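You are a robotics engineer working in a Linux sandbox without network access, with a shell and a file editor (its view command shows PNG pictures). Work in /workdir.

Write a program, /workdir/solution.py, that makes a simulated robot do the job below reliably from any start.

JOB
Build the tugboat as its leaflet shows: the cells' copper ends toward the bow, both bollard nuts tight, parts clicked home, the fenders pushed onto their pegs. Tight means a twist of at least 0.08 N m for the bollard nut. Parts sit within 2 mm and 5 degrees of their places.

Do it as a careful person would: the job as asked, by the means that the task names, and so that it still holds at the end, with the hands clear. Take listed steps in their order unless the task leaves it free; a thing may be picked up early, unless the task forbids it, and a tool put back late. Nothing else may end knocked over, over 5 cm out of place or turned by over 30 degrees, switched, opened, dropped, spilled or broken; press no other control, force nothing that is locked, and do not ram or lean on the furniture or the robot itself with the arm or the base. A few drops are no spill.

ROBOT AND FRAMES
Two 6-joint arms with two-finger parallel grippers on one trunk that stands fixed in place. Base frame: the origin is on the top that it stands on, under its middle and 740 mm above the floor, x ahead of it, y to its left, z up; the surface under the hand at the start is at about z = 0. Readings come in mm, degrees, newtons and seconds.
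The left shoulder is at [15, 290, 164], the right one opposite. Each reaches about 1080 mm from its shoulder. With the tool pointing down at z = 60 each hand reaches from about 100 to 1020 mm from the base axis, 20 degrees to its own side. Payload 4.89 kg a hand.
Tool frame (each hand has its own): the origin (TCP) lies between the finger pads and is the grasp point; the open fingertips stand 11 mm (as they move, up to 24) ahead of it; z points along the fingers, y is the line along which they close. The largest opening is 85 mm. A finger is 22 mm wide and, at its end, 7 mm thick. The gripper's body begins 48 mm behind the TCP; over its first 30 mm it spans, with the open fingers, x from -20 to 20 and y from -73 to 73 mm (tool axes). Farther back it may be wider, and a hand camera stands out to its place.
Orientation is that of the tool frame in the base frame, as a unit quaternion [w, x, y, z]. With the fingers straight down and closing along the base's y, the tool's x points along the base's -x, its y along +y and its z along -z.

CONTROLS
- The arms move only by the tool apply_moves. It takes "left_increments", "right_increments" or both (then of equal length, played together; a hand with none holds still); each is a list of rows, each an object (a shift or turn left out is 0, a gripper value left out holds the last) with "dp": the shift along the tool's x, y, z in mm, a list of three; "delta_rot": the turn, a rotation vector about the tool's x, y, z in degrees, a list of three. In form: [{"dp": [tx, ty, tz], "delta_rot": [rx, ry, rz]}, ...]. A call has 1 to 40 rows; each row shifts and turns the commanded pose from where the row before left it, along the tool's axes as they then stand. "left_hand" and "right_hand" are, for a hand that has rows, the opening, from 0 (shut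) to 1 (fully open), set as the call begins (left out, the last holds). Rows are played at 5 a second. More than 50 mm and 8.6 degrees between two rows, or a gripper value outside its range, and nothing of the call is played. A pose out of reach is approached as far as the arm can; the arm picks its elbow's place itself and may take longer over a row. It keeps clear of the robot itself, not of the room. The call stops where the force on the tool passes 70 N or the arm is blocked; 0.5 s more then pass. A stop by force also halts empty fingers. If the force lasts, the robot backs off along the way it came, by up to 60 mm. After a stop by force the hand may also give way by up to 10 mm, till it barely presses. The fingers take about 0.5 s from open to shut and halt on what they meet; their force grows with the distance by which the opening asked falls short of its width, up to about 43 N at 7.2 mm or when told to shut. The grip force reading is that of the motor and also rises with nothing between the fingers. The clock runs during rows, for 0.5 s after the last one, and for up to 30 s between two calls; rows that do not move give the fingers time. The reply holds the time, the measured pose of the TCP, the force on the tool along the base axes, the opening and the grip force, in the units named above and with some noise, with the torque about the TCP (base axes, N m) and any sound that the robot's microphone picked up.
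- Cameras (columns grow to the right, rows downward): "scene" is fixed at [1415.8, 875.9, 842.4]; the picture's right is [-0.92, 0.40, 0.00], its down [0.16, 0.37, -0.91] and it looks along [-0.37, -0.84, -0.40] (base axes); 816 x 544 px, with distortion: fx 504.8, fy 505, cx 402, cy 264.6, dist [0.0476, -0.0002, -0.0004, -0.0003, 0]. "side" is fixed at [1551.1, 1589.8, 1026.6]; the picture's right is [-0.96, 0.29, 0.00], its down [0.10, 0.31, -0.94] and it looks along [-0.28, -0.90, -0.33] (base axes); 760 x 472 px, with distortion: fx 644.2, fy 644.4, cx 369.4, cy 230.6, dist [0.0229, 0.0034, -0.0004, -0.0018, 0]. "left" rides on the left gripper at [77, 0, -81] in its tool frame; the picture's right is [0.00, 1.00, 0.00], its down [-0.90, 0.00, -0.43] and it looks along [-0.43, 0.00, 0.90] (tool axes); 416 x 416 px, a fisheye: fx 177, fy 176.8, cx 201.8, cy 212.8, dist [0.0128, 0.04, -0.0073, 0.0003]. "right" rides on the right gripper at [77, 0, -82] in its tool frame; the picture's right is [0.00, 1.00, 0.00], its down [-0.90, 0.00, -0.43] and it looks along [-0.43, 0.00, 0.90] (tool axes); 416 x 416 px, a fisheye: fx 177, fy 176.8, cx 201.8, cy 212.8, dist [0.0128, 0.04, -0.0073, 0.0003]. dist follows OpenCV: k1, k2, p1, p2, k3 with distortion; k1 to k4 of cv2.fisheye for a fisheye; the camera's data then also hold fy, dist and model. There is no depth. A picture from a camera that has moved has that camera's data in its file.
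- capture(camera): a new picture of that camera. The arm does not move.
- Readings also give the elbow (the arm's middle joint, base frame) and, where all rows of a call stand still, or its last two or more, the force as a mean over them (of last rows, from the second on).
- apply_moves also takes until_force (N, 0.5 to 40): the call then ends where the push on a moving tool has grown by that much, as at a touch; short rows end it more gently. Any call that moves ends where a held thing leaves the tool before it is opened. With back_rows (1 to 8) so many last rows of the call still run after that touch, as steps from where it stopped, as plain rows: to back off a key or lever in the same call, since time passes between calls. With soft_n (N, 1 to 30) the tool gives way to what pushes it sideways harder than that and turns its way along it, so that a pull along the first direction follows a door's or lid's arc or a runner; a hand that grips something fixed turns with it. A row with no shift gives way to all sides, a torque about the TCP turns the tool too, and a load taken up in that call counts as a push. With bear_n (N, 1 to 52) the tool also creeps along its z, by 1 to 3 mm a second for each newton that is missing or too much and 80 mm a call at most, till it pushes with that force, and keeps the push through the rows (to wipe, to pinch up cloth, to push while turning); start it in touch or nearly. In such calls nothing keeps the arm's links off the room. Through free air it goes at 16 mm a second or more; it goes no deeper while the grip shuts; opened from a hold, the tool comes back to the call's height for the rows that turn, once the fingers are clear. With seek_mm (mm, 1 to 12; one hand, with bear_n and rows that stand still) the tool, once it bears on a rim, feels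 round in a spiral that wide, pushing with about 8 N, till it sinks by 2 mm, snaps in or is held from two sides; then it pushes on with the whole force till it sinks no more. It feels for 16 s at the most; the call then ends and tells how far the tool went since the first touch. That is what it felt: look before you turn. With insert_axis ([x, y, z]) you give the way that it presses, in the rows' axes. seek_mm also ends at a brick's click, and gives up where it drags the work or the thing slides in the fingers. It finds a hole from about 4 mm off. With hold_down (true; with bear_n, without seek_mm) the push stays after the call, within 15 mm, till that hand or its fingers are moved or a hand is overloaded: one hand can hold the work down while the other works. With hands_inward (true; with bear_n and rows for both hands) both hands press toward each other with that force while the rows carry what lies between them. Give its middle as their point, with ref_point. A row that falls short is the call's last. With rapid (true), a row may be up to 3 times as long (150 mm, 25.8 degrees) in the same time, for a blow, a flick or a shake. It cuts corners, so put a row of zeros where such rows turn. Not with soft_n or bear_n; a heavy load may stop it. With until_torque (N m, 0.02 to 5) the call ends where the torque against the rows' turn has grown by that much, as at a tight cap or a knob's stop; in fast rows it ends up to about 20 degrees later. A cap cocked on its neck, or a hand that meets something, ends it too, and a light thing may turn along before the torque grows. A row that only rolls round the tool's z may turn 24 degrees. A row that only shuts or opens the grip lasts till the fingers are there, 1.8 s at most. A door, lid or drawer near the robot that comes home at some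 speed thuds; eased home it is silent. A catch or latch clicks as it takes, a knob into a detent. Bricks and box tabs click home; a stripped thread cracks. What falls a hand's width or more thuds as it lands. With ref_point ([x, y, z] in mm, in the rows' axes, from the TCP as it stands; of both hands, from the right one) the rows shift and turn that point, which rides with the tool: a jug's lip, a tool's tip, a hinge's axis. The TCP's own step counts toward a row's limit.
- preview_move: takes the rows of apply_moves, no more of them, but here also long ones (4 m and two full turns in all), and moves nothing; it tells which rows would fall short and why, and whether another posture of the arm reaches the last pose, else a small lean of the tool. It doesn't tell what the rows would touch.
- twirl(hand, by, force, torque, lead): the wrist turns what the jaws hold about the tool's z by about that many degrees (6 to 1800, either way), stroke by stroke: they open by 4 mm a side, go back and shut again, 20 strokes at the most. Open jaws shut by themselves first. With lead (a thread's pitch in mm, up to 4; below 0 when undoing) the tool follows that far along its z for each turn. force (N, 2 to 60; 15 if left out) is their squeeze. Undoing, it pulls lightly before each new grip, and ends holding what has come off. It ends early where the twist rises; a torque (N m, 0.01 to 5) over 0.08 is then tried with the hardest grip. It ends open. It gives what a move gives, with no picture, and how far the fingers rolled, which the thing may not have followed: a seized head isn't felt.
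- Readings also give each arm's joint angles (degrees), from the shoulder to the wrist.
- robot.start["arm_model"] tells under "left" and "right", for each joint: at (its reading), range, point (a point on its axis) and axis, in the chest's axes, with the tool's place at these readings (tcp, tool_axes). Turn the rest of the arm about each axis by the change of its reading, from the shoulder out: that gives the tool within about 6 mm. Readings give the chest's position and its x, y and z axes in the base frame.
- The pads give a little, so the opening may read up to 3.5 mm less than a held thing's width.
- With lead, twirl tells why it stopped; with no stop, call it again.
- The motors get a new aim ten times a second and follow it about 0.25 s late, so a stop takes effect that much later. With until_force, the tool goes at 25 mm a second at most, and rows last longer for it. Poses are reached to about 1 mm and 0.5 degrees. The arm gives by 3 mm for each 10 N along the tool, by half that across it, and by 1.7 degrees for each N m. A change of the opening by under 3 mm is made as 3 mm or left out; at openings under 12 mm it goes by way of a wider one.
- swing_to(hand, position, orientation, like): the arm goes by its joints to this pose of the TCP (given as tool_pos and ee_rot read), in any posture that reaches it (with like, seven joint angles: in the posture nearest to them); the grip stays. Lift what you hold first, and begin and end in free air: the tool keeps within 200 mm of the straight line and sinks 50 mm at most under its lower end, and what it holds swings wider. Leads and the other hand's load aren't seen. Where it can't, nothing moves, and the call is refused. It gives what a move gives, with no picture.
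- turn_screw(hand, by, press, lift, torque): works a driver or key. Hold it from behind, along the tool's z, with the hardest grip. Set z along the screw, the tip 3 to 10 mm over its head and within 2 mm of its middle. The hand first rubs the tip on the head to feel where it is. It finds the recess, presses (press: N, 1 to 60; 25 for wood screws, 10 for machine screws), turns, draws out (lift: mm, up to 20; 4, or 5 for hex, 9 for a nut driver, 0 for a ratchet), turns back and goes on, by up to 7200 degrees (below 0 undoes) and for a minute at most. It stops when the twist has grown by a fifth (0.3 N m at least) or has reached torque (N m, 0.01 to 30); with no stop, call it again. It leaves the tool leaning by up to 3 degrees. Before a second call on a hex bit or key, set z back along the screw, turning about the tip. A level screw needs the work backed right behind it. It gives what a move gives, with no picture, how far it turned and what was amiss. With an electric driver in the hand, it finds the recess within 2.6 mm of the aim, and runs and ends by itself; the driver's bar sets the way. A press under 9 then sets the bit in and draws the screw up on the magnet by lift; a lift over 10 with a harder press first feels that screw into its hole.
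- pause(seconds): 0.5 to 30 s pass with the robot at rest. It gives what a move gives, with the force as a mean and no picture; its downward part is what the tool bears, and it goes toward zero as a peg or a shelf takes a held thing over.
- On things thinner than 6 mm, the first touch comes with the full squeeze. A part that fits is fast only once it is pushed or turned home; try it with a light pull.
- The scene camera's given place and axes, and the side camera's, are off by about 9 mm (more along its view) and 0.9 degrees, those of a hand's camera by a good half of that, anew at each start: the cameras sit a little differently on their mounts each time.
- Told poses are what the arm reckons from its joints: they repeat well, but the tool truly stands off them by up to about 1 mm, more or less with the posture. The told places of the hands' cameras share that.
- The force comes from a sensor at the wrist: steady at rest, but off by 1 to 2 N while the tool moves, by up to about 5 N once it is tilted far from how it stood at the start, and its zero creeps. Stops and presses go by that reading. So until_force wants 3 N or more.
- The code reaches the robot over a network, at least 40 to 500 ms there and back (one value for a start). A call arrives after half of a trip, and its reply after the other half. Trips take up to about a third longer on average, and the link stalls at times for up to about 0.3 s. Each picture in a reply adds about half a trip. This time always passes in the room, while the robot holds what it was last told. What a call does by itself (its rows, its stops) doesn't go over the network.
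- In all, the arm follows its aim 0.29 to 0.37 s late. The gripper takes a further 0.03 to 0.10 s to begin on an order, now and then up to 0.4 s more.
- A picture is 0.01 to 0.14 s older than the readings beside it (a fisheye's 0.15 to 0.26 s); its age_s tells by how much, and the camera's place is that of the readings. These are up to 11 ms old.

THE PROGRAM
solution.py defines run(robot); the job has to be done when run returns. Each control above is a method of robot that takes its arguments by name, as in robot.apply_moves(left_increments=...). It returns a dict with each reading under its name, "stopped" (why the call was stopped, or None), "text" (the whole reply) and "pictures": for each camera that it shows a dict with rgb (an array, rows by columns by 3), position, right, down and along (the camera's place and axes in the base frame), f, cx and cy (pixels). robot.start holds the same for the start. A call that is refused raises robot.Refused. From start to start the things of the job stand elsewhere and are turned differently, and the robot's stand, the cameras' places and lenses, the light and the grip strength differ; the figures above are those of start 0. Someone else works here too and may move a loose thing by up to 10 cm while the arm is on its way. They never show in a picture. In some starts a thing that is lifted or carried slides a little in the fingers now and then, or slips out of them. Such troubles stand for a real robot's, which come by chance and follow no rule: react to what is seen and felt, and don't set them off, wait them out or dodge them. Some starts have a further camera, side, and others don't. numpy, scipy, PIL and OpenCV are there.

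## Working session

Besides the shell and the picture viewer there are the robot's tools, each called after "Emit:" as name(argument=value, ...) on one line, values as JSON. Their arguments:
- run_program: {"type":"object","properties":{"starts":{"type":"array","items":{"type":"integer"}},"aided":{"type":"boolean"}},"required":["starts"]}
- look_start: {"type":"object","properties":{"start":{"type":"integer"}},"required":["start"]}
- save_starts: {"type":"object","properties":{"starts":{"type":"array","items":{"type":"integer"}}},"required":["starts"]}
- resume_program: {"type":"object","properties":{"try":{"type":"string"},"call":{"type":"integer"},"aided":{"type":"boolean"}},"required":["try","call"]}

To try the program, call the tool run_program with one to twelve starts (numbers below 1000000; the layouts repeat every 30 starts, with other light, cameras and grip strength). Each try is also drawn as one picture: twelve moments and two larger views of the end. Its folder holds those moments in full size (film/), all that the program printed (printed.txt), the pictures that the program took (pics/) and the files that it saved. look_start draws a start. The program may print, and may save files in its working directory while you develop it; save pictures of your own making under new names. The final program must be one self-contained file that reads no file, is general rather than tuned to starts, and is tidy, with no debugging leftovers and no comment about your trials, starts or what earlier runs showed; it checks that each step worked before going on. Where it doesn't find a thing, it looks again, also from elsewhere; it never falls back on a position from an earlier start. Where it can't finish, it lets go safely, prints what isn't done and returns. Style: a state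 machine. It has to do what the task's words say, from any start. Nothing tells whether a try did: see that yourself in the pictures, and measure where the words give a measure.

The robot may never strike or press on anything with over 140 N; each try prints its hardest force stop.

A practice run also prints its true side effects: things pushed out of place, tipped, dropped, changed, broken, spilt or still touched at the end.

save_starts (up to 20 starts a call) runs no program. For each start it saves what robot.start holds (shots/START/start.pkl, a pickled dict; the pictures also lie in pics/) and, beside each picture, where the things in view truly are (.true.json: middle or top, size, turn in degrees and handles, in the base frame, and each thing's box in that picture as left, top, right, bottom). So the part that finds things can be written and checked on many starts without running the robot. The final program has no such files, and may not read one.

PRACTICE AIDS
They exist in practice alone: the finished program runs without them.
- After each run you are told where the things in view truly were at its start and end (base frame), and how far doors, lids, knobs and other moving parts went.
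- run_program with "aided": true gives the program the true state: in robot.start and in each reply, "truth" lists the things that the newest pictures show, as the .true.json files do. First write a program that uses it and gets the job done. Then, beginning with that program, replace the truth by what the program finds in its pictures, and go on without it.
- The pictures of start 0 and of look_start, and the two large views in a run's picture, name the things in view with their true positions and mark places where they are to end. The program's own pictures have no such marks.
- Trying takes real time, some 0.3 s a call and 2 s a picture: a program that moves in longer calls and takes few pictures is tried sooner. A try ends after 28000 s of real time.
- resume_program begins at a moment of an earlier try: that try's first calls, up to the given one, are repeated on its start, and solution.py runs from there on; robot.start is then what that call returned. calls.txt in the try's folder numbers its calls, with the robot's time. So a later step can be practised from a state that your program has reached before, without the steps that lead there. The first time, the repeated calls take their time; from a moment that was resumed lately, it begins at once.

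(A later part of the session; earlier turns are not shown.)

```bash
cd /workdir && cat src/80_states.py
```

```text
# ---------------------------------------------------------------------------------------------
# The state machine
# ---------------------------------------------------------------------------------------------

MOST_SETBACKS = 12
HARDEST_PUSH = 48.0
NUT_PITCH, NUT_TORQUE = 1.5, 0.14


class Builder(Planner):
    """Each state is a method that does one step, checks it and returns the next state."""

    def __init__(self, robot):
        super().__init__(robot)
        self.done = 0
        self.setbacks = self.surveys = self.presses = 0
        self.hand = self.part = self.fitted = self.doubted = self.attempt = None
        self.last_seen = None
        self.wide = []
        self.resume = self.wake

    @property
    def seat(self):
        return SEATS[self.done]

    @property
    def way(self):
        return self.boat.pose[:3, :3] @ self.seat.way

    @property
    def wanted(self):
        return Counter(seat.kind for seat in SEATS[self.done:])

    def handy(self, point):
        """The hand that gets over a point more easily."""
        return min(self.hands, key=lambda hand: self.strain(hand, stance(point + 55 * EZ, 0))
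                   + 0.3 * (hand is not self.hand))

    def close_ups(self, point, back, past, slants=((-80, 22), (0, -10), (80, 22))):
        """Pictures of a place from several sides, taken by the hand that gets there best."""
        hand = self.hand = self.handy(point)
        slants = sorted(slants, reverse=bool(heading(-hand.pose[:2, 0]) > 0))
        views = self.look(hand, [(point, yaw, tilt, (5, 0, back)) for yaw, tilt in slants], past)
        if len(views) < 2:
            views += self.look(hand, [(point, yaw, 0, (60, 0, back + 30)) for yaw in (-45, 45)])
        if len(views) < 2:
            raise Trouble("there is no room to look")
        return views

    def track_boat(self, views, others):
        """Bring the boat's pose up to date."""
        shape = self.boat.kind.shape
        for reach in (1, 6, 35):
            pose = climb(shape, self.boat.pose, views, reach * np.array([1, 1, 0, 0, 0, 0.6]), others, 3 + reach // 6)
            pose = fit(shape, pose, views, (1, 1, 0.02, 0.01, 0.01, 1), others)
            total, most = scores(shape, pose, views, others=others)
            if total[0] > 0.4 * most:
                self.boat.pose = pose
                return
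        raise Trouble("the boat is not where it was")

    def seated_tool(self, back=0.0):
        """Where the tool is when the part in it stands so far short of its seat."""
        return shift(*-back * self.way) @ self.boat.pose @ self.fitted @ self.hand.grasp.tool

    def shortfall(self):
        return float((self.seated_tool() - self.hand.pose)[:3, 3] @ self.way)

    def let_go(self, hand):
        """Open the fingers a little and draw them up and away."""
        load, hand.load = hand.load, None
        self.still(hand, 2, hand.grasp.width + OPEN_TO_LEAVE)
        part = Thing(load.kind, hand.pose @ load.pose)
        self.go(hand, hand.line(hand.pose, raised(hand.pose, 30), 10))
        return part

    # Getting to know the bench

    def wake(self):
        for hand in self.hands:
            self.go(hand, hand.line(hand.pose, raised(hand.pose, max(340 - hand.pose[2, 3], 1)), 45))
        for hand in sorted(self.hands, key=lambda hand: -hand.side * hand.pose[1, 3]):
            self.travel(hand, stance((500, hand.side * 240, 340), 0), WIDEST)
        return self.find_hull

    def find_hull(self):
        """Find the hull and the things round it roughly, from high up."""
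        for x in (0, 60, -50):
            self.wide = []
            for hand in self.hands:
                for place, tilt in (((540 + x, hand.side * 180, 260), 0), ((440 + x, hand.side * 240, 300), -30)):
                    self.travel(hand, stance(place, 0, tilt))
                    self.wide.append(self.snap(hand))
            for views in (self.wide[:2], self.wide[2:]):
                for hull in search({HULL: 1}, Patch(views, (500, 0), (250, 400), []), []):
                    self.boat = Thing(HULL, shift(*hull.pose[:2, 3], MAT_TOP) @ turn(EZ, heading(hull.pose[:2, 0])))
                    self.note_fixtures()
                    return self.calibrate
        raise Trouble("the hull is nowhere to be seen")

    def note_fixtures(self):
        for hand in self.hands:
            balance([view for view in self.wide if view.camera is hand.camera], shift(*self.boat.pose[:3, 3] + 62 * EX))
        found = find_fixtures(self.boat.pose, self.wide)[1:]
        self.fixtures = {kind: Thing(kind, pose) for kind, (_, pose) in zip((WORKMAT, BENCHTOP, LEAFLET), found)}

    def calibrate(self):
        """Learn how each camera sits on its hand, from views all round the hull."""
        for hand in self.hands:
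            point = self.boat.pose[:3, 3] + 30 * EZ
            views = self.look(hand, [(point, -hand.side * yaw, tilt, seen_at) for yaw, tilt, seen_at in (
                (-80, 0, (30, 0, 85)), (0, 20, (10, 30, 95)), (0, -20, (50, -40, 105)), (90, 0, (0, 0, 80)),
                (80, 10, (80, 40, 95)), (130, -20, (20, -30, 90)), (170, 15, (60, 0, 110)))])
            if len(views) < 4:
                raise Trouble("there is no room to look at the hull")
            self.boat.pose = calibrate(HULL.shape, self.boat.pose, views)
            if rate(HULL, self.boat.pose, views, [])[1] < 0.5:
                raise Trouble("the views of the hull do not agree")
            self.wide += views[-1:]
        self.note_fixtures()
        self.wide, self.resume = [], self.choose
        return self.survey

    def survey(self):
        """Look the whole bench over for the parts still wanted, each time from other places."""
        mat, views = self.fixtures[WORKMAT].pose, []
        yaw, height, out = ((0, 130, 0), (70, 120, 40), (-70, 150, 80))[self.surveys % 3]
        self.surveys += 1
        for hand in sorted(self.hands, key=lambda hand: abs(hand.pose[1, 3])):
            views += self.look(hand, [((mat[0, 3] + dx * way, mat[1, 3] + hand.side * dy, 0), yaw, 0, (77, 0, height))
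                                      for dy, way in ((100, 1), (240, -1), (370 + out, 1)) for dx in (-125, 0, 125)])
        others = self.others(*self.loose)
        patch = Patch(views, mat[:2, 3] + (10, 0), (200 + out, 480 + out), others)
        self.loose = take_stock(self.wanted, patch, mat, others)
        return self.choose

    # Taking a part

    def choose(self):
        if self.done == len(SEATS):
            return self.finish
        parts = [thing for thing in self.loose if thing.kind is self.seat.kind]
        if not parts:
            self.setbacks += 2
            return self.survey
        self.part = min(parts, key=lambda part: self.strain(self.handy(part.middle), stance(part.middle, 0)))
        return self.examine

    def examine(self):
        """Look at the part closely, to see what it is and how it lies."""
        part, others = self.part, self.others(self.part)
        views = self.close_ups(part.middle, 28 + 0.9 * part.kind.shape.radius, others)
        rivals = [kind for group in ALIKE if part.kind in group for kind in group if self.wanted[kind]]
        share, self.part = recognise(rivals, part.middle * (1, 1, 0), views, others, 6)
        self.loose.remove(part)
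        if share < SURE:
            self.last_seen = part.middle
            return self.hunt
        self.part.pose = level_out(self.part, views, others)
        self.loose = [thing for thing in self.loose if not thing.overlaps(self.part)] + [self.part]
        return self.pick if self.part.kind is self.seat.kind else self.choose

    def hunt(self):
        """Seek a part round the place where it was last seen."""
        self.setbacks, self.resume = self.setbacks + 1, self.choose
        hand, others = self.handy(self.last_seen), self.others()
        views = self.look(hand, [((self.last_seen[0] + dx, self.last_seen[1] + dy, 0), 0, 0, (77, 0, 135))
                                 for dx, dy in ((-65, -65), (65, -65), (65, 65), (-65, 65))])
        found = search({self.seat.kind: 1}, Patch(views, self.last_seen[:2], (150, 150), others, 200), others)
        self.loose += found
        if not found:
            return self.choose
        self.part = found[0]
        return self.examine

    def pick(self):
        part, others = self.part, self.others(self.part)
        self.hand, grasp, part.pose = hand, _, _ = self.choose_grasp(part, self.seat)
        shape, tool = part.kind.shape, part.pose @ grasp.tool
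        self.attempt = hand, tool
        way = way_in(tool)
        above = carry(part.pose, shape.corners)[:, 2].max() + 10 - carry(tool, gripper(grasp.opening).corners)[:, 2].min()
        self.park(self.other(hand))
        self.travel(hand, shift(*way * above / way[2]) @ tool, grasp.opening)

        view = self.snap(hand)
        pose = fit(shape, part.pose, [view], (1, 1, 0.02, 0.01, 0.01, 1.5), others)
        checked = self.doubted is not None and np.linalg.norm(self.doubted - part.middle) < 2
        if rate(part.kind, pose, [view], others)[1] > SURE:
            part.pose, tool = pose, pose @ grasp.tool
        elif not checked and view.sees(part.middle[None], others)[0]:
            self.doubted = part.middle
            return self.examine

        self.settle(hand, shift(*way * (above - 5) / way[2]) @ tool, 0.6)
        if self.feel(hand, tool, 6) and np.linalg.norm((hand.pose - tool)[:3, 3]) > 3:
            raise Trouble(f"the fingers met something over the {part.kind.name}")
        self.settle(hand, tool, 0.6)
        self.still(hand, 2, 0)
        if not -4 < hand.opening - grasp.width < 2:
            self.still(hand, 2, grasp.opening)
            raise Trouble(f"the fingers did not close well on the {part.kind.name}")
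        held = inverse(grasp.tool)
        middle = carry(held, shape.middle)
        miss = inverse(hand.pose) @ tool
        step = np.r_[carry(miss, middle) - middle, spin(miss)] * (1, 0, 1, 0, 1, 0)
        self.hold(hand, Thing(part.kind, nudge(held, step, middle)), grasp)
        self.loose.remove(part)
        self.go(hand, hand.line(hand.pose, raised(hand.pose, 25), 8))
        return self.route

    def hold(self, hand, load, grasp):
        hand.load, hand.grasp = load, Grasp(inverse(load.pose), grasp.width, grasp.opening)

    def route(self):
        """Take the part to its seat if the hand can set it there as it holds it."""
        cost, pose = self.seating(self.hand, self.hand.grasp, self.seat, self.others(), DETOUR + 2 * TURN_OVER)
        if pose is None or self.place_to_lay(cost)[1] is not None:
            return self.lay_down
        self.fitted = inverse(self.boat.pose) @ pose
        return self.align

    def place_to_lay(self, limit):
        hand, others = self.hand, self.others()
        return self.laying(hand, hand.grasp, self.seat, self.free_spots(hand, hand.pose[:3, 3], others), others, limit)

    def lay_down(self):
        """Set the part on the mat, turned toward the way that it has to stand."""
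        hand, (_, pose) = self.hand, self.place_to_lay(np.inf)
        if pose is None:
            raise Trouble(f"no room to lay the {hand.load.kind.name} down")
        self.setbacks += 1
        tool = pose @ hand.grasp.tool
        self.attempt = hand, tool
        self.travel(hand, raised(tool, 20))
        self.feel(hand, raised(tool, -1.5), 3.5)
        self.part = self.let_go(hand)
        self.loose.append(self.part)
        return self.examine

    # Seating it

    def slip(self, view):
        """Bring the part's place in the fingers up to date. Returns how far it has slid."""
        hand, others = self.hand, self.others()
        shape, before, axes = hand.load.kind.shape, view.tool @ hand.load.pose, view.tool[:3, :3]
        pose = climb(shape, before, [view], (0.3, 0, 3, 0, 4, 0), others, axes=axes)
        (old, most), (new, _) = (scores(shape, place, [view], others=others) for place in (before, pose))
        self.report = (new[0] - old[0]) / most, old[0] / most, (carry(pose, shape.middle) - carry(before, shape.middle)) @ axes, spin(inverse(before) @ pose)
        if new[0] - old[0] < 0.2 * most:
            pose = before
        view.carried.append((shape, pose))
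        self.hold(hand, Thing(hand.load.kind, inverse(view.tool) @ pose), hand.grasp)
        return np.linalg.norm(carry(pose, shape.corners) - carry(before, shape.corners), axis=1).max()

    def align(self):
        """Bring the part over its seat, and see how it lies in the fingers and how the boat stands."""
        hand, seat, views = self.hand, self.seat, []
        aside = 110 * self.boat.pose[:3, 1] * np.sign(self.boat.pose[0, 1]) * (seat.kind is DECK)
        for offset in (aside + 45 * EZ, 0 * EZ):
            self.travel(hand, shift(*offset) @ self.seated_tool(seat.entry + 8))
            views.append(self.snap(hand))
            if self.slip(views[-1]) > 3:
                return self.lay_down
            self.track_boat(views, self.others(self.boat))
        return self.insert

    def insert(self):
        hand, seat = self.hand, self.seat
        if seat.kind is FENDER:
            helper, (_, pose) = self.other(hand), self.backing(hand, self.seated_tool(), seat)
            if pose is None:
                raise Trouble("the other hand can't back the boat")
            self.travel(helper, shift(*8 * self.way) @ pose, 0)
            self.settle(helper, pose, 0.6)
        self.settle(hand, self.seated_tool(seat.entry + 3))
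        self.sounds.clear()
        self.feel(hand, self.seated_tool(-3))
        self.bear(hand, self.way, 5 if seat.kind is NUT else 30)
        if self.shortfall() > seat.entry - 2:
            self.bear(hand, self.way, 8 if seat.kind is NUT else 30, seek_mm=4)
        if seat.kind is NUT:
            return self.start_nut
        if seat.kind is FENDER:
            self.bear(hand, self.way, HARDEST_PUSH)
        self.presses = 0
        self.resume = self.check
        self.let_go(hand)
        if seat.kind is FENDER:
            self.go(helper, helper.line(helper.pose, shift(*10 * self.way) @ helper.pose, 5))
        return self.check

    def twirl(self, hand, degrees, torque):
        return self.note(self.robot.twirl(hand=hand.name, by=degrees, force=15, torque=torque, lead=NUT_PITCH))

    def start_nut(self):
        if self.shortfall() > self.seat.entry - 2:
            raise Trouble("the nut does not go onto its stud")
        self.hand.load, self.resume = None, self.check
        self.twirl(self.hand, 450, 0.05)
        return self.tighten

    def tighten(self):
        """One hand holds the deck down at the far end while the other screws the nut tight."""
        nut = (self.boat.pose @ self.seat.pose)[:3, 3]
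        side = np.sign(nut[1] - self.boat.pose[1, 3])
        hand = next(hand for hand in self.hands if hand.side == side)
        helper = self.other(hand)
        if hand is not self.hand:
            grip = stance(self.hand.pose[:3, 3], 0)
            self.park(helper)
            self.travel(hand, raised(grip, 25), 32)
            self.settle(hand, grip)
        self.hand = hand
        place = carry(self.boat.pose, (-79 if self.seat.pose[0, 3] > 0 else 68, 0, DECK_TOP))
        rest = stance(place, 90 * side, 12, (11, 0, tip_lead(0)))
        self.travel(helper, raised(rest, 10), 0)
        self.feel(helper, raised(rest, -4))
        self.bear(helper, -EZ, 10, hold_down=True)
        for _ in range(4):
            stopped = self.twirl(hand, 1080, NUT_TORQUE)
            if stopped:
                break
        self.go(hand, hand.line(hand.pose, raised(hand.pose, 30), 10))
        self.go(helper, helper.line(helper.pose, raised(helper.pose, 30), 10))
        if "torque" not in (stopped or ""):
            raise Trouble("the nut did not get tight")
        return self.check

    def check(self):
        """See whether the part is home."""
        seat = self.seat
        shape, place = seat.kind.shape, self.boat.pose @ seat.pose
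        views = self.close_ups(carry(place, shape.middle), 50 + 0.4 * shape.radius, self.others(), ((-70, 5), (70, 5)))
        self.track_boat(views, self.others(self.boat) + [(shape, place)])
        place, others = self.boat.pose @ self.fitted, self.others()
        pose = climb(shape, place, views, (1.5, 1.5, 3, 4, 4, 4), others)
        pose = fit(shape, pose, views, (1, 1, 1, 2, 2, 2), others)
        total, most = scores(shape, pose, views, others=others)
        off = carry(pose, shape.middle) - carry(place, shape.middle)
        proud, tilt = -off @ self.way, mismatch(seat.kind, pose, place)
        self.report = off @ self.boat.pose[:3, :3], tilt, total[0] / most
        in_line = total[0] > 0.15 * most and np.linalg.norm(off + proud * self.way) < 2.5 and tilt < 12
        firm = self.sounds or self.presses or seat.kind in (NUT, FENDER)
        if in_line and firm and proud < 1.6:
            return self.tick_off
        if in_line and self.presses < 2 and seat.kind not in (NUT, FENDER):
            return self.press
        self.setbacks += 1
        self.part, self.resume = Thing(seat.kind, pose), self.choose
        self.loose.append(self.part)
        return self.examine

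    def press(self):
        """Push the part home with the fingertips: shut, or astride the top of the mast."""
        hand, seat = self.hand, self.seat
        self.presses += 1
        place, opening = self.boat.pose @ seat.pose, 8 * (seat.kind is MAST)
        middle, top = carry(place, seat.kind.shape.middle), carry(place, seat.kind.shape.corners)[:, 2].max()
        tool = stance(middle, 90 * -hand.side, 0, (0, 0, tip_lead(opening)))
        self.travel(hand, raised(tool, top - middle[2] + seat.entry + 3), opening)
        if not self.feel(hand, tool):
            raise Trouble(f"the fingers did not meet the {seat.name}")
        self.bear(hand, -EZ, HARDEST_PUSH, 10)
        self.go(hand, hand.line(hand.pose, raised(hand.pose, 40), 8))
        return self.check

    def tick_off(self):
        self.done += 1
        self.boat.kind = boat_with(SEATS[:self.done])
        self.setbacks, self.shunned, self.resume = 0, [], self.choose
        return self.choose

    # When things go wrong, and the end

    def recover(self):
        """Draw the hands up out of whatever they met, and take the step up again."""
        self.shunned += [self.attempt] if self.attempt else []
        self.attempt = None
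        for hand in self.hands:
            if hand.pose[2, 3] < 200:
                self.play(hand, hand.line(hand.pose, raised(hand.pose, 40), 8))
        return self.lay_down if self.hand and self.hand.load else self.resume

    def after(self, trouble):
        """The state that follows a step that went wrong."""
        self.setbacks += 1
        if isinstance(trouble, Slipped):
            self.last_seen = carry(self.hand.pose, self.hand.load.middle)
            self.hand.load, self.resume = None, self.hunt
        return self.recover

    def finish(self):
        for hand in self.hands:
            self.park(hand)
        for seat in SEATS[self.done:]:
            print(f"Not done: the {seat.name}.")
        return None


def run(robot):
    builder = Builder(robot)
    state = builder.wake
    while state:
        if builder.setbacks > MOST_SETBACKS:
            state = builder.finish
        try:
            state = state()
        except (Trouble, robot.Refused) as trouble:
            state = builder.after(trouble)
```

```bash
cd /workdir && cat src/00_head.py src/10_geom.py src/20_kit.py
```

```text
"""Build the kit tugboat as its leaflet shows.

The parts are found by fitting their shapes to pictures from the hand cameras. A state machine then
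takes each part through look, pick, turn over where needed, seat and check, in the leaflet's order.
Lengths are in mm, angles in degrees, forces in N; poses are 4 x 4 matrices.
"""

import functools
import itertools
from collections import Counter
from dataclasses import dataclass, field

import cv2
import numpy as np
from scipy.optimize import least_squares
from scipy.spatial import ConvexHull
from scipy.spatial.distance import cdist
from scipy.spatial.transform import Rotation

# ---------------------------------------------------------------------------------------------
# Poses and solids
# ---------------------------------------------------------------------------------------------

EX, EY, EZ = np.eye(3)
(MAT, BENCH, WHITE, BLACK, YELLOW, RED, GREEN, COPPER, TAN, STEEL, BLUE, CREAM, GREY, WOOD, ANY,
 NOTHING) = range(16)


def unit(v):
    return v / np.maximum(np.linalg.norm(v, axis=-1, keepdims=True), 1e-12)


def shift(x=0.0, y=0.0, z=0.0):
    pose = np.eye(4)
    pose[:3, 3] = x, y, z
    return pose


def raised(pose, by):
    return shift(z=by) @ pose


def turn(axis, degrees):
    pose = np.eye(4)
    pose[:3, :3] = Rotation.from_rotvec(np.asarray(axis, float) * degrees, degrees=True).as_matrix()
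    return pose


def inverse(pose):
    out = np.eye(4)
    out[:3, :3] = pose[:3, :3].T
    out[:3, 3] = -pose[:3, :3].T @ pose[:3, 3]
    return out


def carry(pose, points):
    return np.asarray(points, float) @ pose[:3, :3].T + pose[:3, 3]


def spin(pose):
    """The rotation vector of a pose, in degrees."""
    return Rotation.from_matrix(pose[:3, :3]).as_rotvec(degrees=True)


def angle(a, b):
    """The angle between two directions."""
    return float(np.degrees(np.arccos(np.clip(unit(a) @ unit(b), -1, 1))))


def nudge(pose, step, about):
    """Shift a pose by step[:3] and turn it by step[3:] about a point, all in the outer frame."""
    return shift(*(about + step[:3])) @ turn(step[3:], 1) @ shift(*-about) @ pose


def heading(v):
    return float(np.degrees(np.arctan2(v[1], v[0])))


def wrap(degrees, period=360.0):
    return (degrees + period / 2) % period - period / 2


class Solid:
    """A convex piece of one paint. Its lines are the edges that a picture may show."""

    def __init__(self, paint, corners, lines=(), rod=None):
        self.paint, self.lines, self.rod = paint, lines, rod
        self.corners = np.array(corners, float)
        self.hull = ConvexHull(self.corners)
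        _, first = np.unique(np.round(self.hull.equations, 3) + 0.0, axis=0, return_index=True)
        self.planes = self.hull.equations[first]

    def moved(self, pose):
        rod = self.rod and (*carry(pose, self.rod[:2]), self.rod[2])
        return Solid(self.paint, carry(pose, self.corners), [carry(pose, l) for l in self.lines], rod)

    def skin(self, spacing):
        """Rows of a point of the surface, its outward normal, the area it stands for, its paint."""
        rows = []
        for plane in self.planes:
            face = self.corners[np.abs(self.corners @ plane[:3] + plane[3]) < 0.05]
            reach = np.linalg.norm(face[1:] - face[0], axis=1)
            u = unit(face[1 + reach.argmin()] - face[0])
            axes = np.array([u, np.cross(plane[:3], u)])
            flat = (face - face[0]) @ axes.T
            sizes = np.ptp(flat, axis=0)
            counts = np.maximum(1, np.round(sizes / spacing))
            ticks = [lo + (np.arange(n) + 0.5) * size / n for lo, size, n in zip(flat.min(0), sizes, counts)]
            grid = face[0] + np.array(list(itertools.product(*ticks))) @ axes
            grid = grid[(grid @ self.planes[:, :3].T + self.planes[:, 3]).max(1) < 0.05]
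            rest = [*plane[:3], np.prod(sizes / counts), self.paint]
            rows.append(np.hstack([grid, np.tile(rest, (len(grid), 1))]))
        return np.concatenate(rows)


def prism(paint, outline, lo, hi, axis=2, smooth=False, rod=None):
    """An outline swept along an axis. A smooth one shows no edges along its sides."""
    ends = [np.insert(np.array(outline, float), axis, level, axis=1) for level in (lo, hi)]
    lines = [np.vstack([end, end[:1]]) for end in ends]
    if not smooth:
        lines += [np.array(pair) for pair in zip(*ends)]
    return Solid(paint, np.vstack(ends), lines, rod)


def circle(middle, radius, sides, phase=0.0):
    steps = np.radians(phase + np.arange(sides) * 360 / sides)
    return np.array(middle, float) + radius * np.column_stack([np.cos(steps), np.sin(steps)])


def box(paint, x, y, z):
    return prism(paint, [(x[0], y[0]), (x[1], y[0]), (x[1], y[1]), (x[0], y[1])], *z)


def rod(paint, radius, span, middle=(0, 0), axis=2):
    ends = [np.insert(np.array(middle, float), axis, level) for level in span]
    outline = circle(middle, radius * 1.012, 16)
    return prism(paint, outline, *span, axis, smooth=True, rod=(*ends, radius))


def both(half):
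    return -half, half


def along(line, spacing):
    """Evenly spread points of a polyline and its direction at each."""
    steps = np.diff(line, axis=0)
    marks = np.r_[0, np.cumsum(np.linalg.norm(steps, axis=1))]
    count = max(1, round(marks[-1] / spacing + 0.013))
    at = (np.arange(count) + 0.507) * marks[-1] / count
    leg = np.searchsorted(marks, at) - 1
    share = (at - marks[leg]) / (marks[leg + 1] - marks[leg])
    return line[leg] + steps[leg] * share[:, None], unit(steps[leg])


class Shape:
    """A rigid thing made of solids."""

    def __init__(self, solids, spacing=2.5):
        self.solids, self.spacing = solids, spacing
        self.planes = np.concatenate([s.planes for s in solids])
        self.starts = np.cumsum([0] + [len(s.planes) for s in solids[:-1]])
        self.paints = np.array([s.paint for s in solids])
        self.corners = np.concatenate([s.corners for s in solids])
        self.middle = (self.corners.min(0) + self.corners.max(0)) / 2
        self.radius = np.linalg.norm(self.corners - self.middle, axis=1).max()
        edges = [along(line, spacing) for s in solids for line in s.lines]
        self.edge_points = np.concatenate([e[0] for e in edges] or [np.zeros((0, 3))])
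        self.edge_ways = np.concatenate([e[1] for e in edges] or [np.zeros((0, 3))])
        self.rods = [(*along(np.array(s.rod[:2]), spacing), s.rod[2]) for s in solids if s.rod]

    def distance(self, points):
        """A lower bound on each point's distance from the shape; negative inside."""
        heights = points @ self.planes[:, :3].T + self.planes[:, 3]
        return np.maximum.reduceat(heights, self.starts, axis=1).min(1)

    def cast(self, eye, rays):
        """How far each ray from the eye goes before it meets the shape, and the paint there."""
        if len(rays) > 1 and len(rays) * len(self.planes) > 3e5:
            halves = [self.cast(eye, half) for half in np.array_split(rays, 2)]
            return tuple(np.concatenate(pair) for pair in zip(*halves))
        heights = (self.planes[:, :3] @ eye + self.planes[:, 3]).astype(np.float32)
        slopes = rays.astype(np.float32) @ self.planes[:, :3].T.astype(np.float32)
        slopes[slopes == 0] = 1e-9
        meets = -heights / slopes
        enter = np.maximum.reduceat(np.where(slopes < 0, meets, -np.inf), self.starts, axis=1)
        leave = np.minimum.reduceat(np.where(slopes > 0, meets, np.inf), self.starts, axis=1)
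        enter[(enter > leave) | (leave < 0)] = np.inf
        first = enter.argmin(1)
        depth = enter[np.arange(len(rays)), first]
        return depth, np.where(np.isfinite(depth), self.paints[first], NOTHING)

    def edges(self, eye):
        """Points and directions of all edges, with the limbs of the rods as seen from the eye."""
        points, ways = [self.edge_points], [self.edge_ways]
        for spine, way, radius in self.rods:
            out = eye - spine[0]
            out = out - way[0] * (out @ way[0])
            lean = radius / max(np.linalg.norm(out), 1e-6)
            if lean < 0.9:
                side = np.cross(way[0], unit(out)) * np.sqrt(1 - lean ** 2)
                points += [spine + radius * (unit(out) * lean + sign * side) for sign in (1, -1)]
                ways += [way, way]
        return np.concatenate(points), np.concatenate(ways)

    def skin(self):
        """The rows of Solid.skin for the outer surface."""
        rows = np.concatenate([s.skin(1.5 * self.spacing) for s in self.solids])
        return rows[self.distance(rows[:, :3] + 0.1 * rows[:, 3:6]) > 0]

    def cloud(self):
        """Points all over the outside, to check for room."""
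        return np.concatenate([self.skin[:, :3], self.edge_points, self.corners])


# ---------------------------------------------------------------------------------------------
# The shapes of the hand and the kit. The boat's x points to the bow, its y to port.
# ---------------------------------------------------------------------------------------------

WIDEST = 85.0
MAT_TOP = 9.0
MAT_HALF = np.array([155.0, 320.0])
DECK_LINE = np.array([
    (-120, 3), (-118.5, 10), (-115.5, 19.7), (-110.5, 29), (-103.5, 36.4), (-94.5, 41.5),
    (-83.5, 45.4), (-69.5, 47.4), (-50, 48), (30, 47.6), (50.5, 44.6), (65.5, 40.5), (80.5, 33.8),
    (95.5, 24.3), (107.5, 13.9), (114, 6.5), (116.5, 1.5)])
FLOOR, RIM, DECK_TOP, CABIN_TOP = 6.0, 42.0, 47.0, 77.0
STUDS = (94.0, -102.0)
PEGS, PEG_LEVEL, PEG_END = (15.0, -45.0), 27.0, 62.0


def tip_lead(opening):
    """How far the fingertips stand ahead of the TCP at an opening."""
    return np.sqrt(57.5 ** 2 - (opening / 2 - 5.7) ** 2) - 33


@functools.lru_cache(maxsize=None)
def gripper(opening, margin=0.0):
    """The hand in the tool's frame, at a whole number of mm of opening."""
    tip, pad, m = tip_lead(opening), opening / 2, margin
    finger = [(pad - m, tip + m), (pad + 7.5 + m, tip + m), (pad + 11.5 + m, tip - 10),
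              (pad + 12 + m, tip - 38), (pad - m, tip - 38)]
    links = [(pad + 1 - m, tip - 38), (pad + 13 + m, tip - 36), (pad + 33 + m, tip - 45),
             (70, -94), (7, -94), (7, -76)]
    solids = [box(BLACK, both(21 + m), both(38 + m), (-104, -48 + m)),
              rod(BLACK, 39 + m, (-205, -96)),
              box(BLACK, (-55, -28), both(19), (-122, -80))]
    for side in (1, -1):
        solids += [prism(BLACK, np.array(finger) * (side, 1), *both(11 + m), axis=0),
                   prism(BLACK, np.array(links) * (side, 1), *both(20 + m), axis=0)]
    if not margin:
        camera = [(36, -128), (36, -116), (62, -92), (86, -81), (102, -107), (76, -120)]
        solids.append(prism(BLACK, camera, -16, 16, axis=1))
    return Shape(solids, 4.0)


def deck_outline(stern=0.0, bow=0.0, side=0.0):
    """The boat's outline, drawn in by so much at its stern, bow and sides."""
    x, y = np.vstack([DECK_LINE, DECK_LINE[::-1] * (1, -1)]).T
    return np.column_stack([x * (1 - np.where(x < 0, stern, bow) / 120), y * (1 - side / 48)])


def wall(paint, loops, shown):
    """A closed wall through loops of (outline, level); the first so many loops show as edges."""
    loops = [np.insert(outline, 2, level, axis=1) for outline, level in loops]
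    pieces = [[loop[[k - 1, k]] for loop in loops] for k in range(len(loops[0]))]
    return [Solid(paint, np.vstack(piece), piece[:shown]) for piece in pieces]


def hull_solids(decked):
    outer, inner, floor = deck_outline(), deck_outline(4, 6, 4), deck_outline(10.6, 10.6, 8.1)
    solids = [rod(STEEL, 2.5, (RIM, 58), (x, 0)) for x in STUDS]
    solids += [rod(BLUE, 5, span, (x, PEG_LEVEL), axis=1)
               for x in PEGS for span in ((44, PEG_END), (-PEG_END, -44))]
    if decked:
        corners = [np.insert(outer, 2, RIM, axis=1), np.insert(floor, 2, 0, axis=1)]
        return solids + [Solid(BLUE, np.vstack(corners))]
    solids += wall(BLUE, [(outer, RIM), (inner, RIM), (floor, FLOOR + 0.1),
                          ((outer + 2 * floor) / 3, FLOOR)], 3)
    solids += [Solid(BLUE, prism(BLUE, floor, 0, FLOOR).corners)]
    solids += [rod(BLUE, 5, (FLOOR, RIM), (x, 0)) for x in STUDS]
    for x in (34, 66):
        rings = [circle((x, 0), radius, 12) for radius in (10.6, 13.1)]
        solids += wall(BLUE, [(ring, level) for level in (13, FLOOR) for ring in rings], 2)
    solids += [box(BLUE, x, y, (FLOOR, 16.5)) for x, y in (
        ((-83.3, -81), both(13)), ((-55.3, -53), both(13)),
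        ((-83.3, -53), (10.7, 13)), ((-83.3, -53), (-13, -10.7)))]
    solids += [box(BLACK, x, both(26), (FLOOR, top))
               for x, top in (((-46.6, -43.9), 22.8), ((-43.9, 7.6), 12.2), ((7.6, 10.7), 22.8))]
    return solids + [box(ANY, (x - 2.4, x + 2.4), (y - 1.5, y + 1.5), (12.2, 18.8))
                     for x in (-37, 1) for y in (-24, -6, 6, 24)]


def mat_shape():
    """The mat, seen from the middle of its top, with the rests that are fixed on it."""
    solids = [box(MAT, *map(both, MAT_HALF), (-MAT_TOP, 0)),
              box(GREY, (-122, -48), (-276, -176), (0, 4)),
              box(GREY, (5, 75), (-268, -232), (0, 4)),
              rod(GREY, 14, (0, 4), (65, 268)), rod(GREY, 8, (4, 13.5), (65, 268)),
              rod(ANY, 3.5, (4, 13.6), (65, 268)),
              box(GREY, (84, 96), both(51), (0, 3))]
    solids += [box(GREY, x, (-276, -176), (4, 10)) for x in ((-122, -115.5), (-102.5, -67.5), (-54.5, -48))]
    solids += [Solid(GREY, box(GREY, (-122, -48), y, (4, 10)).corners)
               for y in ((-276, -270.5), (-241.5, -210.5), (-181.5, -176))]
    solids += [box(GREY, (x - 1.3, x + 1.3), (-268, -232), (4, 6.5)) for x in (9, 26, 54, 71)]
    solids += [box(GREY, (60, 120), (y - 4, y + 4), (0, 10)) for y in (-55, 55)]
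    return Shape(solids, 5.0)


def octagon(a, b, cut):
    quarter = np.array([(a, b - cut), (a - cut, b)])
    half = np.vstack([quarter, quarter[::-1] * (-1, 1)])
    return np.vstack([half, -half])


@dataclass(eq=False)
class Kind:
    """A sort of part.

    Its z is up on the boat; a round one is the same all round that axis. `downs` are the directions
    of its frame that may point down where it lies. A grip is a point between the fingers, the axis
    along which they close and the width there. `twins` are the turns that leave it the same.
    """
    name: str
    shape: Shape
    downs: list
    grips: list = ()
    round: bool = False
    twins: tuple = ()


UPRIGHT, UPENDED = (0, 0, -1), (0, 0, 1)
OVER, ABOUT = turn(EX, 180), turn(EZ, 180)

HULL = Kind("hull", Shape(hull_solids(False), 3.0), [UPRIGHT])
BENCHTOP = Kind("bench", Shape([
    Solid(BENCH, box(BENCH, (-700, 0), both(600), (-2, 0)).corners, [np.array([(0, -600, 0), (0, 600, 0)])]),
    Solid(WOOD, box(WOOD, (0, 200), both(600), (-2, -0.5)).corners)], 12.0), [UPRIGHT])
WORKMAT = Kind("mat", mat_shape(), [UPRIGHT])
LEAFLET = Kind("leaflet", Shape([prism(WHITE, [(0, 5), (-148.5, 262), (-151.5, 260), (-3, 3)], -210, 210, axis=1)],
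                                10.0), [UPRIGHT])
SLUG = Kind("slug", Shape([rod(STEEL, 10, both(11))]), [UPRIGHT, (1, 0, 0)],
            [(0 * EZ, EY, 20), (6 * EZ, EY, 20), (0 * EZ, EZ, 22)], True, (OVER,))
CELL = Kind("cell", Shape([rod(GREEN, 7, (-25, 11)), rod(COPPER, 7, (11, 24)), rod(ANY, 2.5, (24, 25))]),
            [(1, 0, 0)], [(0 * EZ, EY, 14), (0 * EZ, EZ, 50)], True)
MOTOR = Kind("motor", Shape([
    rod(RED, 3.1, (-18, -10), axis=0), rod(ANY, 1, (-10, -6), axis=0),
    prism(STEEL, octagon(10, 8, 2), -6, 13.6, axis=0),
    prism(CREAM, octagon(9.5, 7.5, 1), 13.6, 18, axis=0)], 2.0),
    [UPRIGHT, (0, 1, 0), (1, 0, 0)],
    [((4, 0, 4), EY, 20), ((4, 0, 0), EY, 20), ((0, 0, 0), EX, 36), ((4, 0, 0), EZ, 16)], twins=(OVER,))
DECK = Kind("deck", Shape([
    prism(TAN, deck_outline(), 0, 5, smooth=True), box(TAN, (-26, 50), both(24), (5, 14)),
    box(TAN, (-64, -52), both(8), (5, 9))] + [rod(ANY, 3, (-0.1, 5.1), (x, 0)) for x in STUDS], 3.5),
    [UPRIGHT], [((-2, 0, 12), EY, 48)])
NUT = Kind("nut", Shape([rod(BLACK, 9.2, (-3.8, 8.3)), rod(BLACK, 6.8, (-8.5, -3.8)), rod(ANY, 2.7, (-8.6, -4))], 2.0),
           [UPRIGHT, UPENDED, (1, 0, -0.03)], [(3 * EZ, EY, 19), (-EZ, EY, 19), (0 * EZ, EZ, 17)], True)
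WINCH = Kind("winch", Shape([
    box(GREEN, both(10), both(15), (-12.5, -4)), rod(TAN, 6.4, both(12), (0, 4), axis=1),
    box(GREEN, both(8.7), (12, 15), (-4, 12.5)), box(GREEN, both(8.7), (-15, -12), (-4, 12.5)),
    box(ANY, both(6.5), both(8.5), (-12.6, -12))], 2.0),
    [UPRIGHT, (1, 0, 0.07), UPENDED, (0, 1, 0)], [(0 * EZ, EY, 30), (-7 * EZ, EX, 20)], twins=(ABOUT,))
CABIN = Kind("cabin", Shape([
    box(WHITE, both(42), both(28), (-20, 10.3)), box(WHITE, (4, 34), both(17), (10.3, 15.5)),
    rod(WHITE, 7.5, (10.3, 19.5), (-25, 0))]
    + [rod(BLACK, 5, both(28.2), (x, -1.5), axis=1) for x in (-24, 0, 24)], 3.0),
    [UPRIGHT, (0, 1, 0), (0, -1, 0)], [(0 * EZ, EY, 56)])
STACK = Kind("smokestack", Shape([rod(YELLOW, 13, (-22, 16)), rod(YELLOW, 7.6, (16, 22)), rod(ANY, 8, (-22.1, -20))]),
             [UPRIGHT, (1, 0, 0)], [(0 * EZ, EY, 26), (8 * EZ, EY, 26), (0 * EZ, EZ, 44)], True)
WHEELHOUSE = Kind("wheelhouse", Shape([
    box(WHITE, both(19), both(21), (-17, 12.5)), box(WHITE, both(10), both(10), (12.5, 17)),
    box(BLACK, (-4, 14), both(21.2), (-1.5, 10.5))]
    + [box(BLACK, (18, 19.2), (y - 4.8, y + 4.8), (-1.5, 10.5)) for y in (-12, 0, 12)]),
    [UPRIGHT, (0, 1, 0), (0, -1, 0), (1, 0, 0), (-1, 0, 0)], [(2 * EZ, EY, 42), (2 * EZ, EX, 38)])
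RING = Kind("stack ring", Shape([rod(BLACK, 13, both(5.7)), rod(ANY, 8.1, both(5.8))], 2.0),
            [UPRIGHT, (1, 0, 0)], [(2 * EZ, EY, 26)], True, (OVER,))
ROOF = Kind("roof", Shape([box(RED, both(23), both(23), (0, 9.3)), rod(RED, 6.5, (9.3, 17.5)),
                           rod(ANY, 3.3, (9.3, 17.6))]),
            [UPRIGHT, (0.45, 0, 1)], [(7 * EZ, EY, 46)], twins=tuple(turn(EZ, 90 * k) for k in (1, 2, 3)))
MAST = Kind("mast", Shape([rod(WHITE, 3, (-33, -7)), rod(YELLOW, 7, both(7)), rod(WHITE, 2, (7, 22))], 2.0),
            [(1, 0, -0.15), (1, 0, 0)], [(0 * EZ, EY, 14), (-5.5 * EZ, EZ, 55)], True)
FENDER = Kind("fender", Shape([rod(BLACK, 14, both(3.5)), rod(BLACK, 12, both(5.5)), rod(ANY, 5.5, both(5.6))], 2.0),
              [(1, 0, 0), UPRIGHT], [(0 * EZ, EY, 28)], True, (OVER,))
ALIKE = ((DECK,), (CABIN,), (ROOF,), (STACK,), (WHEELHOUSE,), (CELL, WINCH), (MAST,),
         (FENDER, RING, NUT, MOTOR, SLUG))
RACK = [shift(x, y, 18) @ turn(EY, 90) for x in (-109, -61) for y in (-256, -196)]


@dataclass(eq=False)
class Seat:
    """A place on the boat: how deep the part goes in, how far the tool may lean, which way it goes."""
    name: str
    kind: Kind
    pose: np.ndarray
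    entry: float
    lean: float = 10.0
    way: np.ndarray = field(default_factory=lambda: -EZ)


SEATS = [
    Seat("forward slug", SLUG, shift(66, 0, 17), 7),
    Seat("aft slug", SLUG, shift(34, 0, 17), 7),
    Seat("port cell", CELL, shift(-18.5, 15, 19) @ turn(EY, 90), 11),
    Seat("starboard cell", CELL, shift(-18.5, -15, 19) @ turn(EY, 90), 11),
    Seat("motor", MOTOR, shift(-74, 0, 19.7), 5),
    Seat("deck", DECK, shift(0, 0, RIM), 16),
    *(Seat(f"{end} nut", NUT, shift(x, 0, 55.5), 11, 3) for end, x in zip(("bow", "stern"), STUDS)),
    Seat("winch", WINCH, shift(-58, 0, 59.5), 4),
    Seat("cabin", CABIN, shift(12, 0, 67), 9),
    Seat("smokestack", STACK, shift(-13, 0, 99), 9),
    Seat("wheelhouse", WHEELHOUSE, shift(31, 0, 94), 5),
    Seat("stack ring", RING, shift(-13, 0, 120.7), 6),
    Seat("roof", ROOF, shift(31, 0, 106.5), 5),
    Seat("mast", MAST, shift(31, 0, 149), 8, 55),
    *(Seat(f"{end} {side} fender", FENDER, shift(x, sign * 53.5, PEG_LEVEL) @ turn(EX, 90), 14, 30, -sign * EY)
      for side, sign in (("starboard", -1), ("port", 1)) for end, x in zip(("forward", "aft"), PEGS))]


def boat_with(seats):
    """The boat with these seats filled."""
    decked = any(seat.kind is DECK for seat in seats)
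    shown = [seat for seat in seats if not (decked and seat.kind in (SLUG, CELL, MOTOR))]
    parts = [solid.moved(seat.pose) for seat in shown for solid in seat.kind.shape.solids]
    return Kind("boat", Shape(hull_solids(decked) + parts, 3.0), [UPRIGHT])
```

```bash
cd /workdir && cat src/50_arm.py src/60_shop.py
```

```text
# ---------------------------------------------------------------------------------------------
# The arms
# ---------------------------------------------------------------------------------------------

UPPER_ARM, FOREARM, WRIST_LINK, WRIST_BACK, SIDESTEP = 425.0, 392.0, 100.0, 242.0, 134.0
DOWN = turn(EY, 180)
HAND_BALLS = np.array([(0, 0, -190, 42), (0, 0, -150, 42), (0, 0, -110, 45), (75, 0, -102, 28),
                       (-40, 0, -100, 27), (0, 40, -75, 36), (0, -40, -75, 36), (0, 0, -10, 40)], float)


class Trouble(Exception):
    """A step did not go as it should."""


class Slipped(Trouble):
    """A hand has lost what it held."""


def stance(point, yaw, tilt=0.0, seen_at=(0, 0, 0)):
    """A pose of the tool that has a point at a place of its own frame. Tilt lowers the camera."""
    return shift(*point) @ turn(EZ, yaw) @ turn(EY, -tilt) @ DOWN @ shift(*-np.array(seen_at, float))


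def slant(tool):
    return angle(tool[:3, 2], -EZ)


def way_in(tool):
    """The steepest way down that keeps to the plane of the pads."""
    return unit(tool[2, 1] * tool[:3, 1] - EZ)


def gap(shape, pose, others, limit):
    """How far a placed shape is from other (shape, pose) pairs, if that is under the limit."""
    least, corners = limit, carry(pose, shape.corners)
    low, high = corners.min(0) - limit, corners.max(0) + limit
    for other, place in others:
        theirs = carry(place, other.corners)
        if (theirs.min(0) < high).all() and (theirs.max(0) > low).all():
            points = carry(inverse(pose) @ place, other.cloud)
            near = ((points > shape.corners.min(0) - limit) & (points < shape.corners.max(0) + limit)).all(1)
            least = min(least, shape.distance(points[near]).min(initial=limit))
            near = ((corners > theirs.min(0) - limit) & (corners < theirs.max(0) + limit)).all(1)
            least = min(least, other.distance(carry(inverse(place), corners[near])).min(initial=limit))
    return least


class Hand:
    """One arm with its gripper and camera, and its latest readings."""

    def __init__(self, name, side, start):
        self.name, self.side, self.camera = name, side, Camera()
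        self.base = np.add(start["arm_model"][name]["point"][0], start["chest position"])
        self.load, self.grasp = None, None
        self.read(start)

    def read(self, reply):
        w, *xyz = reply[f"{self.name}_ee_rot"]
        self.pose = shift(*reply[f"{self.name}_tool_pos"])
        self.pose[:3, :3] = Rotation.from_quat([*xyz, w]).as_matrix()
        self.opening = reply[f"{self.name}_grip_width"]
        self.force = np.array(reply[f"{self.name}_contact_force"])

    def posture(self, tool):
        """The wrist's roll and balls that cover the arm at a pose, or None where it can't get."""
        wrist = tool[:3, 3] - WRIST_BACK * tool[:3, 2] - self.base
        if np.hypot(*wrist[:2]) < 2 * SIDESTEP:
            return None
        swing = np.arctan2(wrist[1], wrist[0]) + self.side * np.arcsin(SIDESTEP / np.hypot(*wrist[:2]))
        ahead, left = np.array([np.cos(swing), np.sin(swing), 0]), np.array([-np.sin(swing), np.cos(swing), 0])
        link = np.cross(tool[:3, 2], left)
        knuckle = wrist - WRIST_LINK * unit(link)
        reach = np.hypot(knuckle @ ahead, knuckle[2])
        if np.linalg.norm(link) < 0.45 or not 200 < reach < UPPER_ARM + FOREARM - 20:
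            return None
        lift = np.arctan2(knuckle[2], knuckle @ ahead) + np.arccos(
            (reach ** 2 + UPPER_ARM ** 2 - FOREARM ** 2) / (2 * reach * UPPER_ARM))
        elbow, inward = UPPER_ARM * (np.cos(lift) * ahead + np.sin(lift) * EZ), -self.side * SIDESTEP * left
        limbs = ((0.7 * inward, 1.18 * inward, 60, 3), (1.03 * inward, 1.03 * inward + elbow, 51, 18),
                 (1.1 * inward + elbow, elbow, 58, 3), (elbow, knuckle - inward, 40, 10),
                 (knuckle - 1.1 * inward, knuckle + 0.1 * inward, 48, 5),
                 (1.1 * knuckle - 0.1 * wrist, 1.1 * wrist - 0.1 * knuckle, 47, 4))
        balls = [np.linspace([*(self.base + a), r], [*(self.base + b), r], n) for a, b, r, n in limbs]
        balls.append(np.column_stack([carry(tool, HAND_BALLS[:, :3]), HAND_BALLS[:, 3]]))
        return heading([-tool[:3, 0] @ link, -tool[:3, 1] @ link]), np.concatenate(balls)

    def line(self, start, goal, step, turning=8.0):
        """Poses on the straight way between two, rolled the way that the wrist's range allows."""
        swing = unit(np.cross(start[:3, 2], goal[:3, 2])) * angle(start[:3, 2], goal[:3, 2])
        twist = spin(inverse(turn(swing, 1) @ start) @ goal)[2]

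        def at(share):
            pose = turn(swing, share) @ start @ turn(EZ, twist * share)
            pose[:3, 3] = start[:3, 3] + share * (goal - start)[:3, 3]
            return pose

        rolls = [posture[0] for posture in map(self.posture, map(at, np.linspace(0, 1, 5))) if posture]
        if rolls:
            twist += np.unwrap(rolls, period=360)[-1] - rolls[-1]
        count = max(np.linalg.norm((goal - start)[:3, 3]) / step, np.hypot(np.linalg.norm(swing), twist) / turning)
        return [at(share) for share in np.linspace(0, 1, int(count) + 2)[1:]]


class Body:
    """The robot's moves, and the room that they need."""

    def __init__(self, robot):
        self.robot = robot
        self.left, self.right = Hand("left", 1, robot.start), Hand("right", -1, robot.start)
        self.hands = self.left, self.right
        self.sounds = []

    def other(self, hand):
        return self.right if hand is self.left else self.left

    def note(self, reply):
        for hand in self.hands:
            hand.read(reply)
        if reply.get("heard"):
            self.sounds.append(reply["heard"])
        for hand in self.hands:
            if hand.load and ("left the tool" in (reply["stopped"] or "") or hand.opening < hand.grasp.width - 5):
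                raise Slipped(f"the {hand.load.kind.name} slipped out of the fingers")
        return reply["stopped"]

    def play(self, hand, path, opening=None, **options):
        """Lead a hand through poses. Returns why it was stopped, or None."""
        steps = [inverse(a) @ b for a, b in zip([hand.pose] + path, path)]
        rows = [{"dp": np.round(s[:3, 3], 4).tolist(), "delta_rot": np.round(spin(s), 4).tolist()} for s in steps]
        if opening is not None:
            options[f"{hand.name}_hand"] = float(np.clip(opening / WIDEST, 0, 1))
        for first in range(0, len(rows), 40):
            options[f"{hand.name}_increments"] = rows[first:first + 40]
            stopped = self.note(self.robot.apply_moves(**options))
            if stopped:
                return stopped
        return None

    def still(self, hand, rows=1, opening=None, **options):
        return self.play(hand, [hand.pose] * rows, opening, **options)

    def go(self, hand, path, opening=None):
        stopped = self.play(hand, path + path[-1:], opening)
        if stopped or np.linalg.norm((hand.pose - path[-1])[:3, 3]) > 20:
            raise Trouble(stopped or f"the {hand.name} hand fell short")

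    def settle(self, hand, goal, within=0.3):
        """Get to a nearby pose as exactly as the arm can."""
        for _ in range(4):
            if np.linalg.norm((hand.pose - goal)[:3, 3]) < within and abs(spin(inverse(goal) @ hand.pose)).max() < 0.4:
                break
            self.go(hand, hand.line(hand.pose, goal, 15))

    def feel(self, hand, goal, force=4.0):
        """Go slowly toward a pose. Returns whether something was met on the way."""
        return bool(self.play(hand, hand.line(hand.pose, goal, 4, 2), until_force=force))

    def bear(self, hand, way, force, rows=7, **options):
        """Push a way with a force."""
        axis = np.round(way @ hand.pose[:3, :3], 4).tolist()
        return self.still(hand, rows, bear_n=force, insert_axis=axis, **options)

    def snap(self, hand):
        picture = self.robot.capture(camera=hand.name)["pictures"][hand.name]
        return View(picture, hand.camera, hand.pose, hand.opening)

# ---------------------------------------------------------------------------------------------
# What is known to be on the bench, and getting about over it
# ---------------------------------------------------------------------------------------------

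CRUISE = 62.0
LENS = (77, 0, -81)


def from_board(points):
    """How far points of the leaflet's frame are from its board."""
    local = carry(turn(EY, 30), points - (-75.8, 0, 132.5))
    return np.linalg.norm(np.maximum(np.abs(local) - (2, 210, 148.5), 0), axis=1)


class Shop(Body):
    """The robot among the things that it has seen."""

    def __init__(self, robot):
        super().__init__(robot)
        self.boat = None
        self.fixtures = {}
        self.loose = []

    def others(self, *without):
        things = [self.boat, *self.fixtures.values(), *self.loose]
        return [thing.placed for thing in things if thing and thing not in without]

    def arm_gap(self, hand, tool, roll=165):
        """How far the arm keeps from the leaflet at a pose; minus infinity where it can't get."""
        posture = hand.posture(tool)
        if posture is None or abs(posture[0]) > roll:
            return -np.inf
        if LEAFLET not in self.fixtures:
            return np.inf
        centres, radii = posture[1][:, :3], posture[1][:, 3]
        arm = slice(-len(HAND_BALLS))
        by_boat = np.linalg.norm((centres - self.boat.pose[:3, 3])[:, :2], axis=1) < 120
        if (centres[:, 2] - radii < np.where(by_boat, self.boat.kind.shape.corners[:, 2].max() + 25, 60))[arm].any():
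            return -np.inf
        return (from_board(carry(inverse(self.fixtures[LEAFLET].pose), centres)) - radii).min()

    def apart(self, hand, tool, theirs):
        """How far the arms keep from each other with their tools at these poses."""
        postures = hand.posture(tool), self.other(hand).posture(theirs)
        if None in postures:
            return np.inf
        (_, a), (_, b) = postures
        return (cdist(a[:, :3], b[:, :3]) - a[:, 3:] - b[:, 3]).min()

    def travel(self, hand, goal, opening=None):
        """Go up, across and down to a pose, no higher than the things on the way ask for."""
        shapes = [(gripper(round(hand.opening if opening is None else opening)), np.eye(4))]
        shapes += [hand.load.placed] if hand.load else []
        far = np.linalg.norm((goal - hand.pose)[:2, 3]) > 70
        step, others = 30 if hand.load else 45, self.others()
        allowed = min(5.0, *(self.arm_gap(hand, tool, 180) - 3 for tool in (hand.pose, goal)))

        def clear(tool):
            return self.arm_gap(hand, tool, 174) > allowed and self.apart(hand, tool, self.other(hand).pose) > 8 and all(
                gap(shape, tool @ place, others, 14) > 12
                and carry(tool @ place, shape.corners)[:, 2].min() > far * CRUISE for shape, place in shapes)

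        for level in max(hand.pose[2, 3], goal[2, 3]) + np.arange(0, 300, 15):
            up, over = (raised(pose, level - pose[2, 3]) for pose in (hand.pose, goal))
            if clear(up) and clear(over) and all(map(clear, hand.line(up, over, 30))):
                if level > hand.pose[2, 3] + 1:
                    self.go(hand, hand.line(hand.pose, up, step))
                across = hand.line(hand.pose, over, step)
                down = hand.line(over, goal, step) if level > goal[2, 3] + 1 else []
                return self.go(hand, across + [over] * bool(down) + down, opening)
        raise Trouble(f"no free way for the {hand.name} hand")

    def park(self, hand):
        """Take a hand out of the way, as far to its own side as the leaflet allows."""
        homes = [stance((x, hand.side * y, z), 0) for x, y, z in (
            (480, 500, 300), (500, 440, 380), (520, 390, 460), (540, 350, 520), (540, 310, 540))]
        if all(np.linalg.norm((hand.pose - home)[:3, 3]) > 10 for home in homes) or self.arm_gap(hand, hand.pose) < 5:
            self.travel(hand, max(homes, key=lambda home: min(self.arm_gap(hand, home), 20)))

    def vantage(self, hand, point, tool, others):
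        """A pose to look at a point from: the one given, or that leant or raised to where there is room."""
        leans = [turn(EZ, 0)] + [turn(axis, by) for by in (10, 20, 30)
                                 for axis in (-EY, hand.side * EX, unit(hand.side * EX - EY))]
        for height, lean in itertools.product((0, 30, 70), leans):
            leant = shift(*point + height * EZ) @ lean @ shift(*-point) @ tool
            eye = carry(leant, LENS)
            if self.arm_gap(hand, leant) > 6 and gap(gripper(WIDEST), leant, self.others(), 14) > 12 and (
                    sight(eye, unit(point - eye)[None], others)[0][0] > np.linalg.norm(point - eye) - 8):
                return leant
        return None

    def look(self, hand, aims, past=()):
        """Pictures from such poses as there is room for, with a free sight past some things.

        An aim holds the arguments of stance.
        """
        self.park(self.other(hand))
        views = []
        for aim in aims:
            tool = self.vantage(hand, np.array(aim[0], float), stance(*aim), past)
            if tool is not None:
                self.travel(hand, tool, WIDEST)
                views.append(self.snap(hand))
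        return views
```

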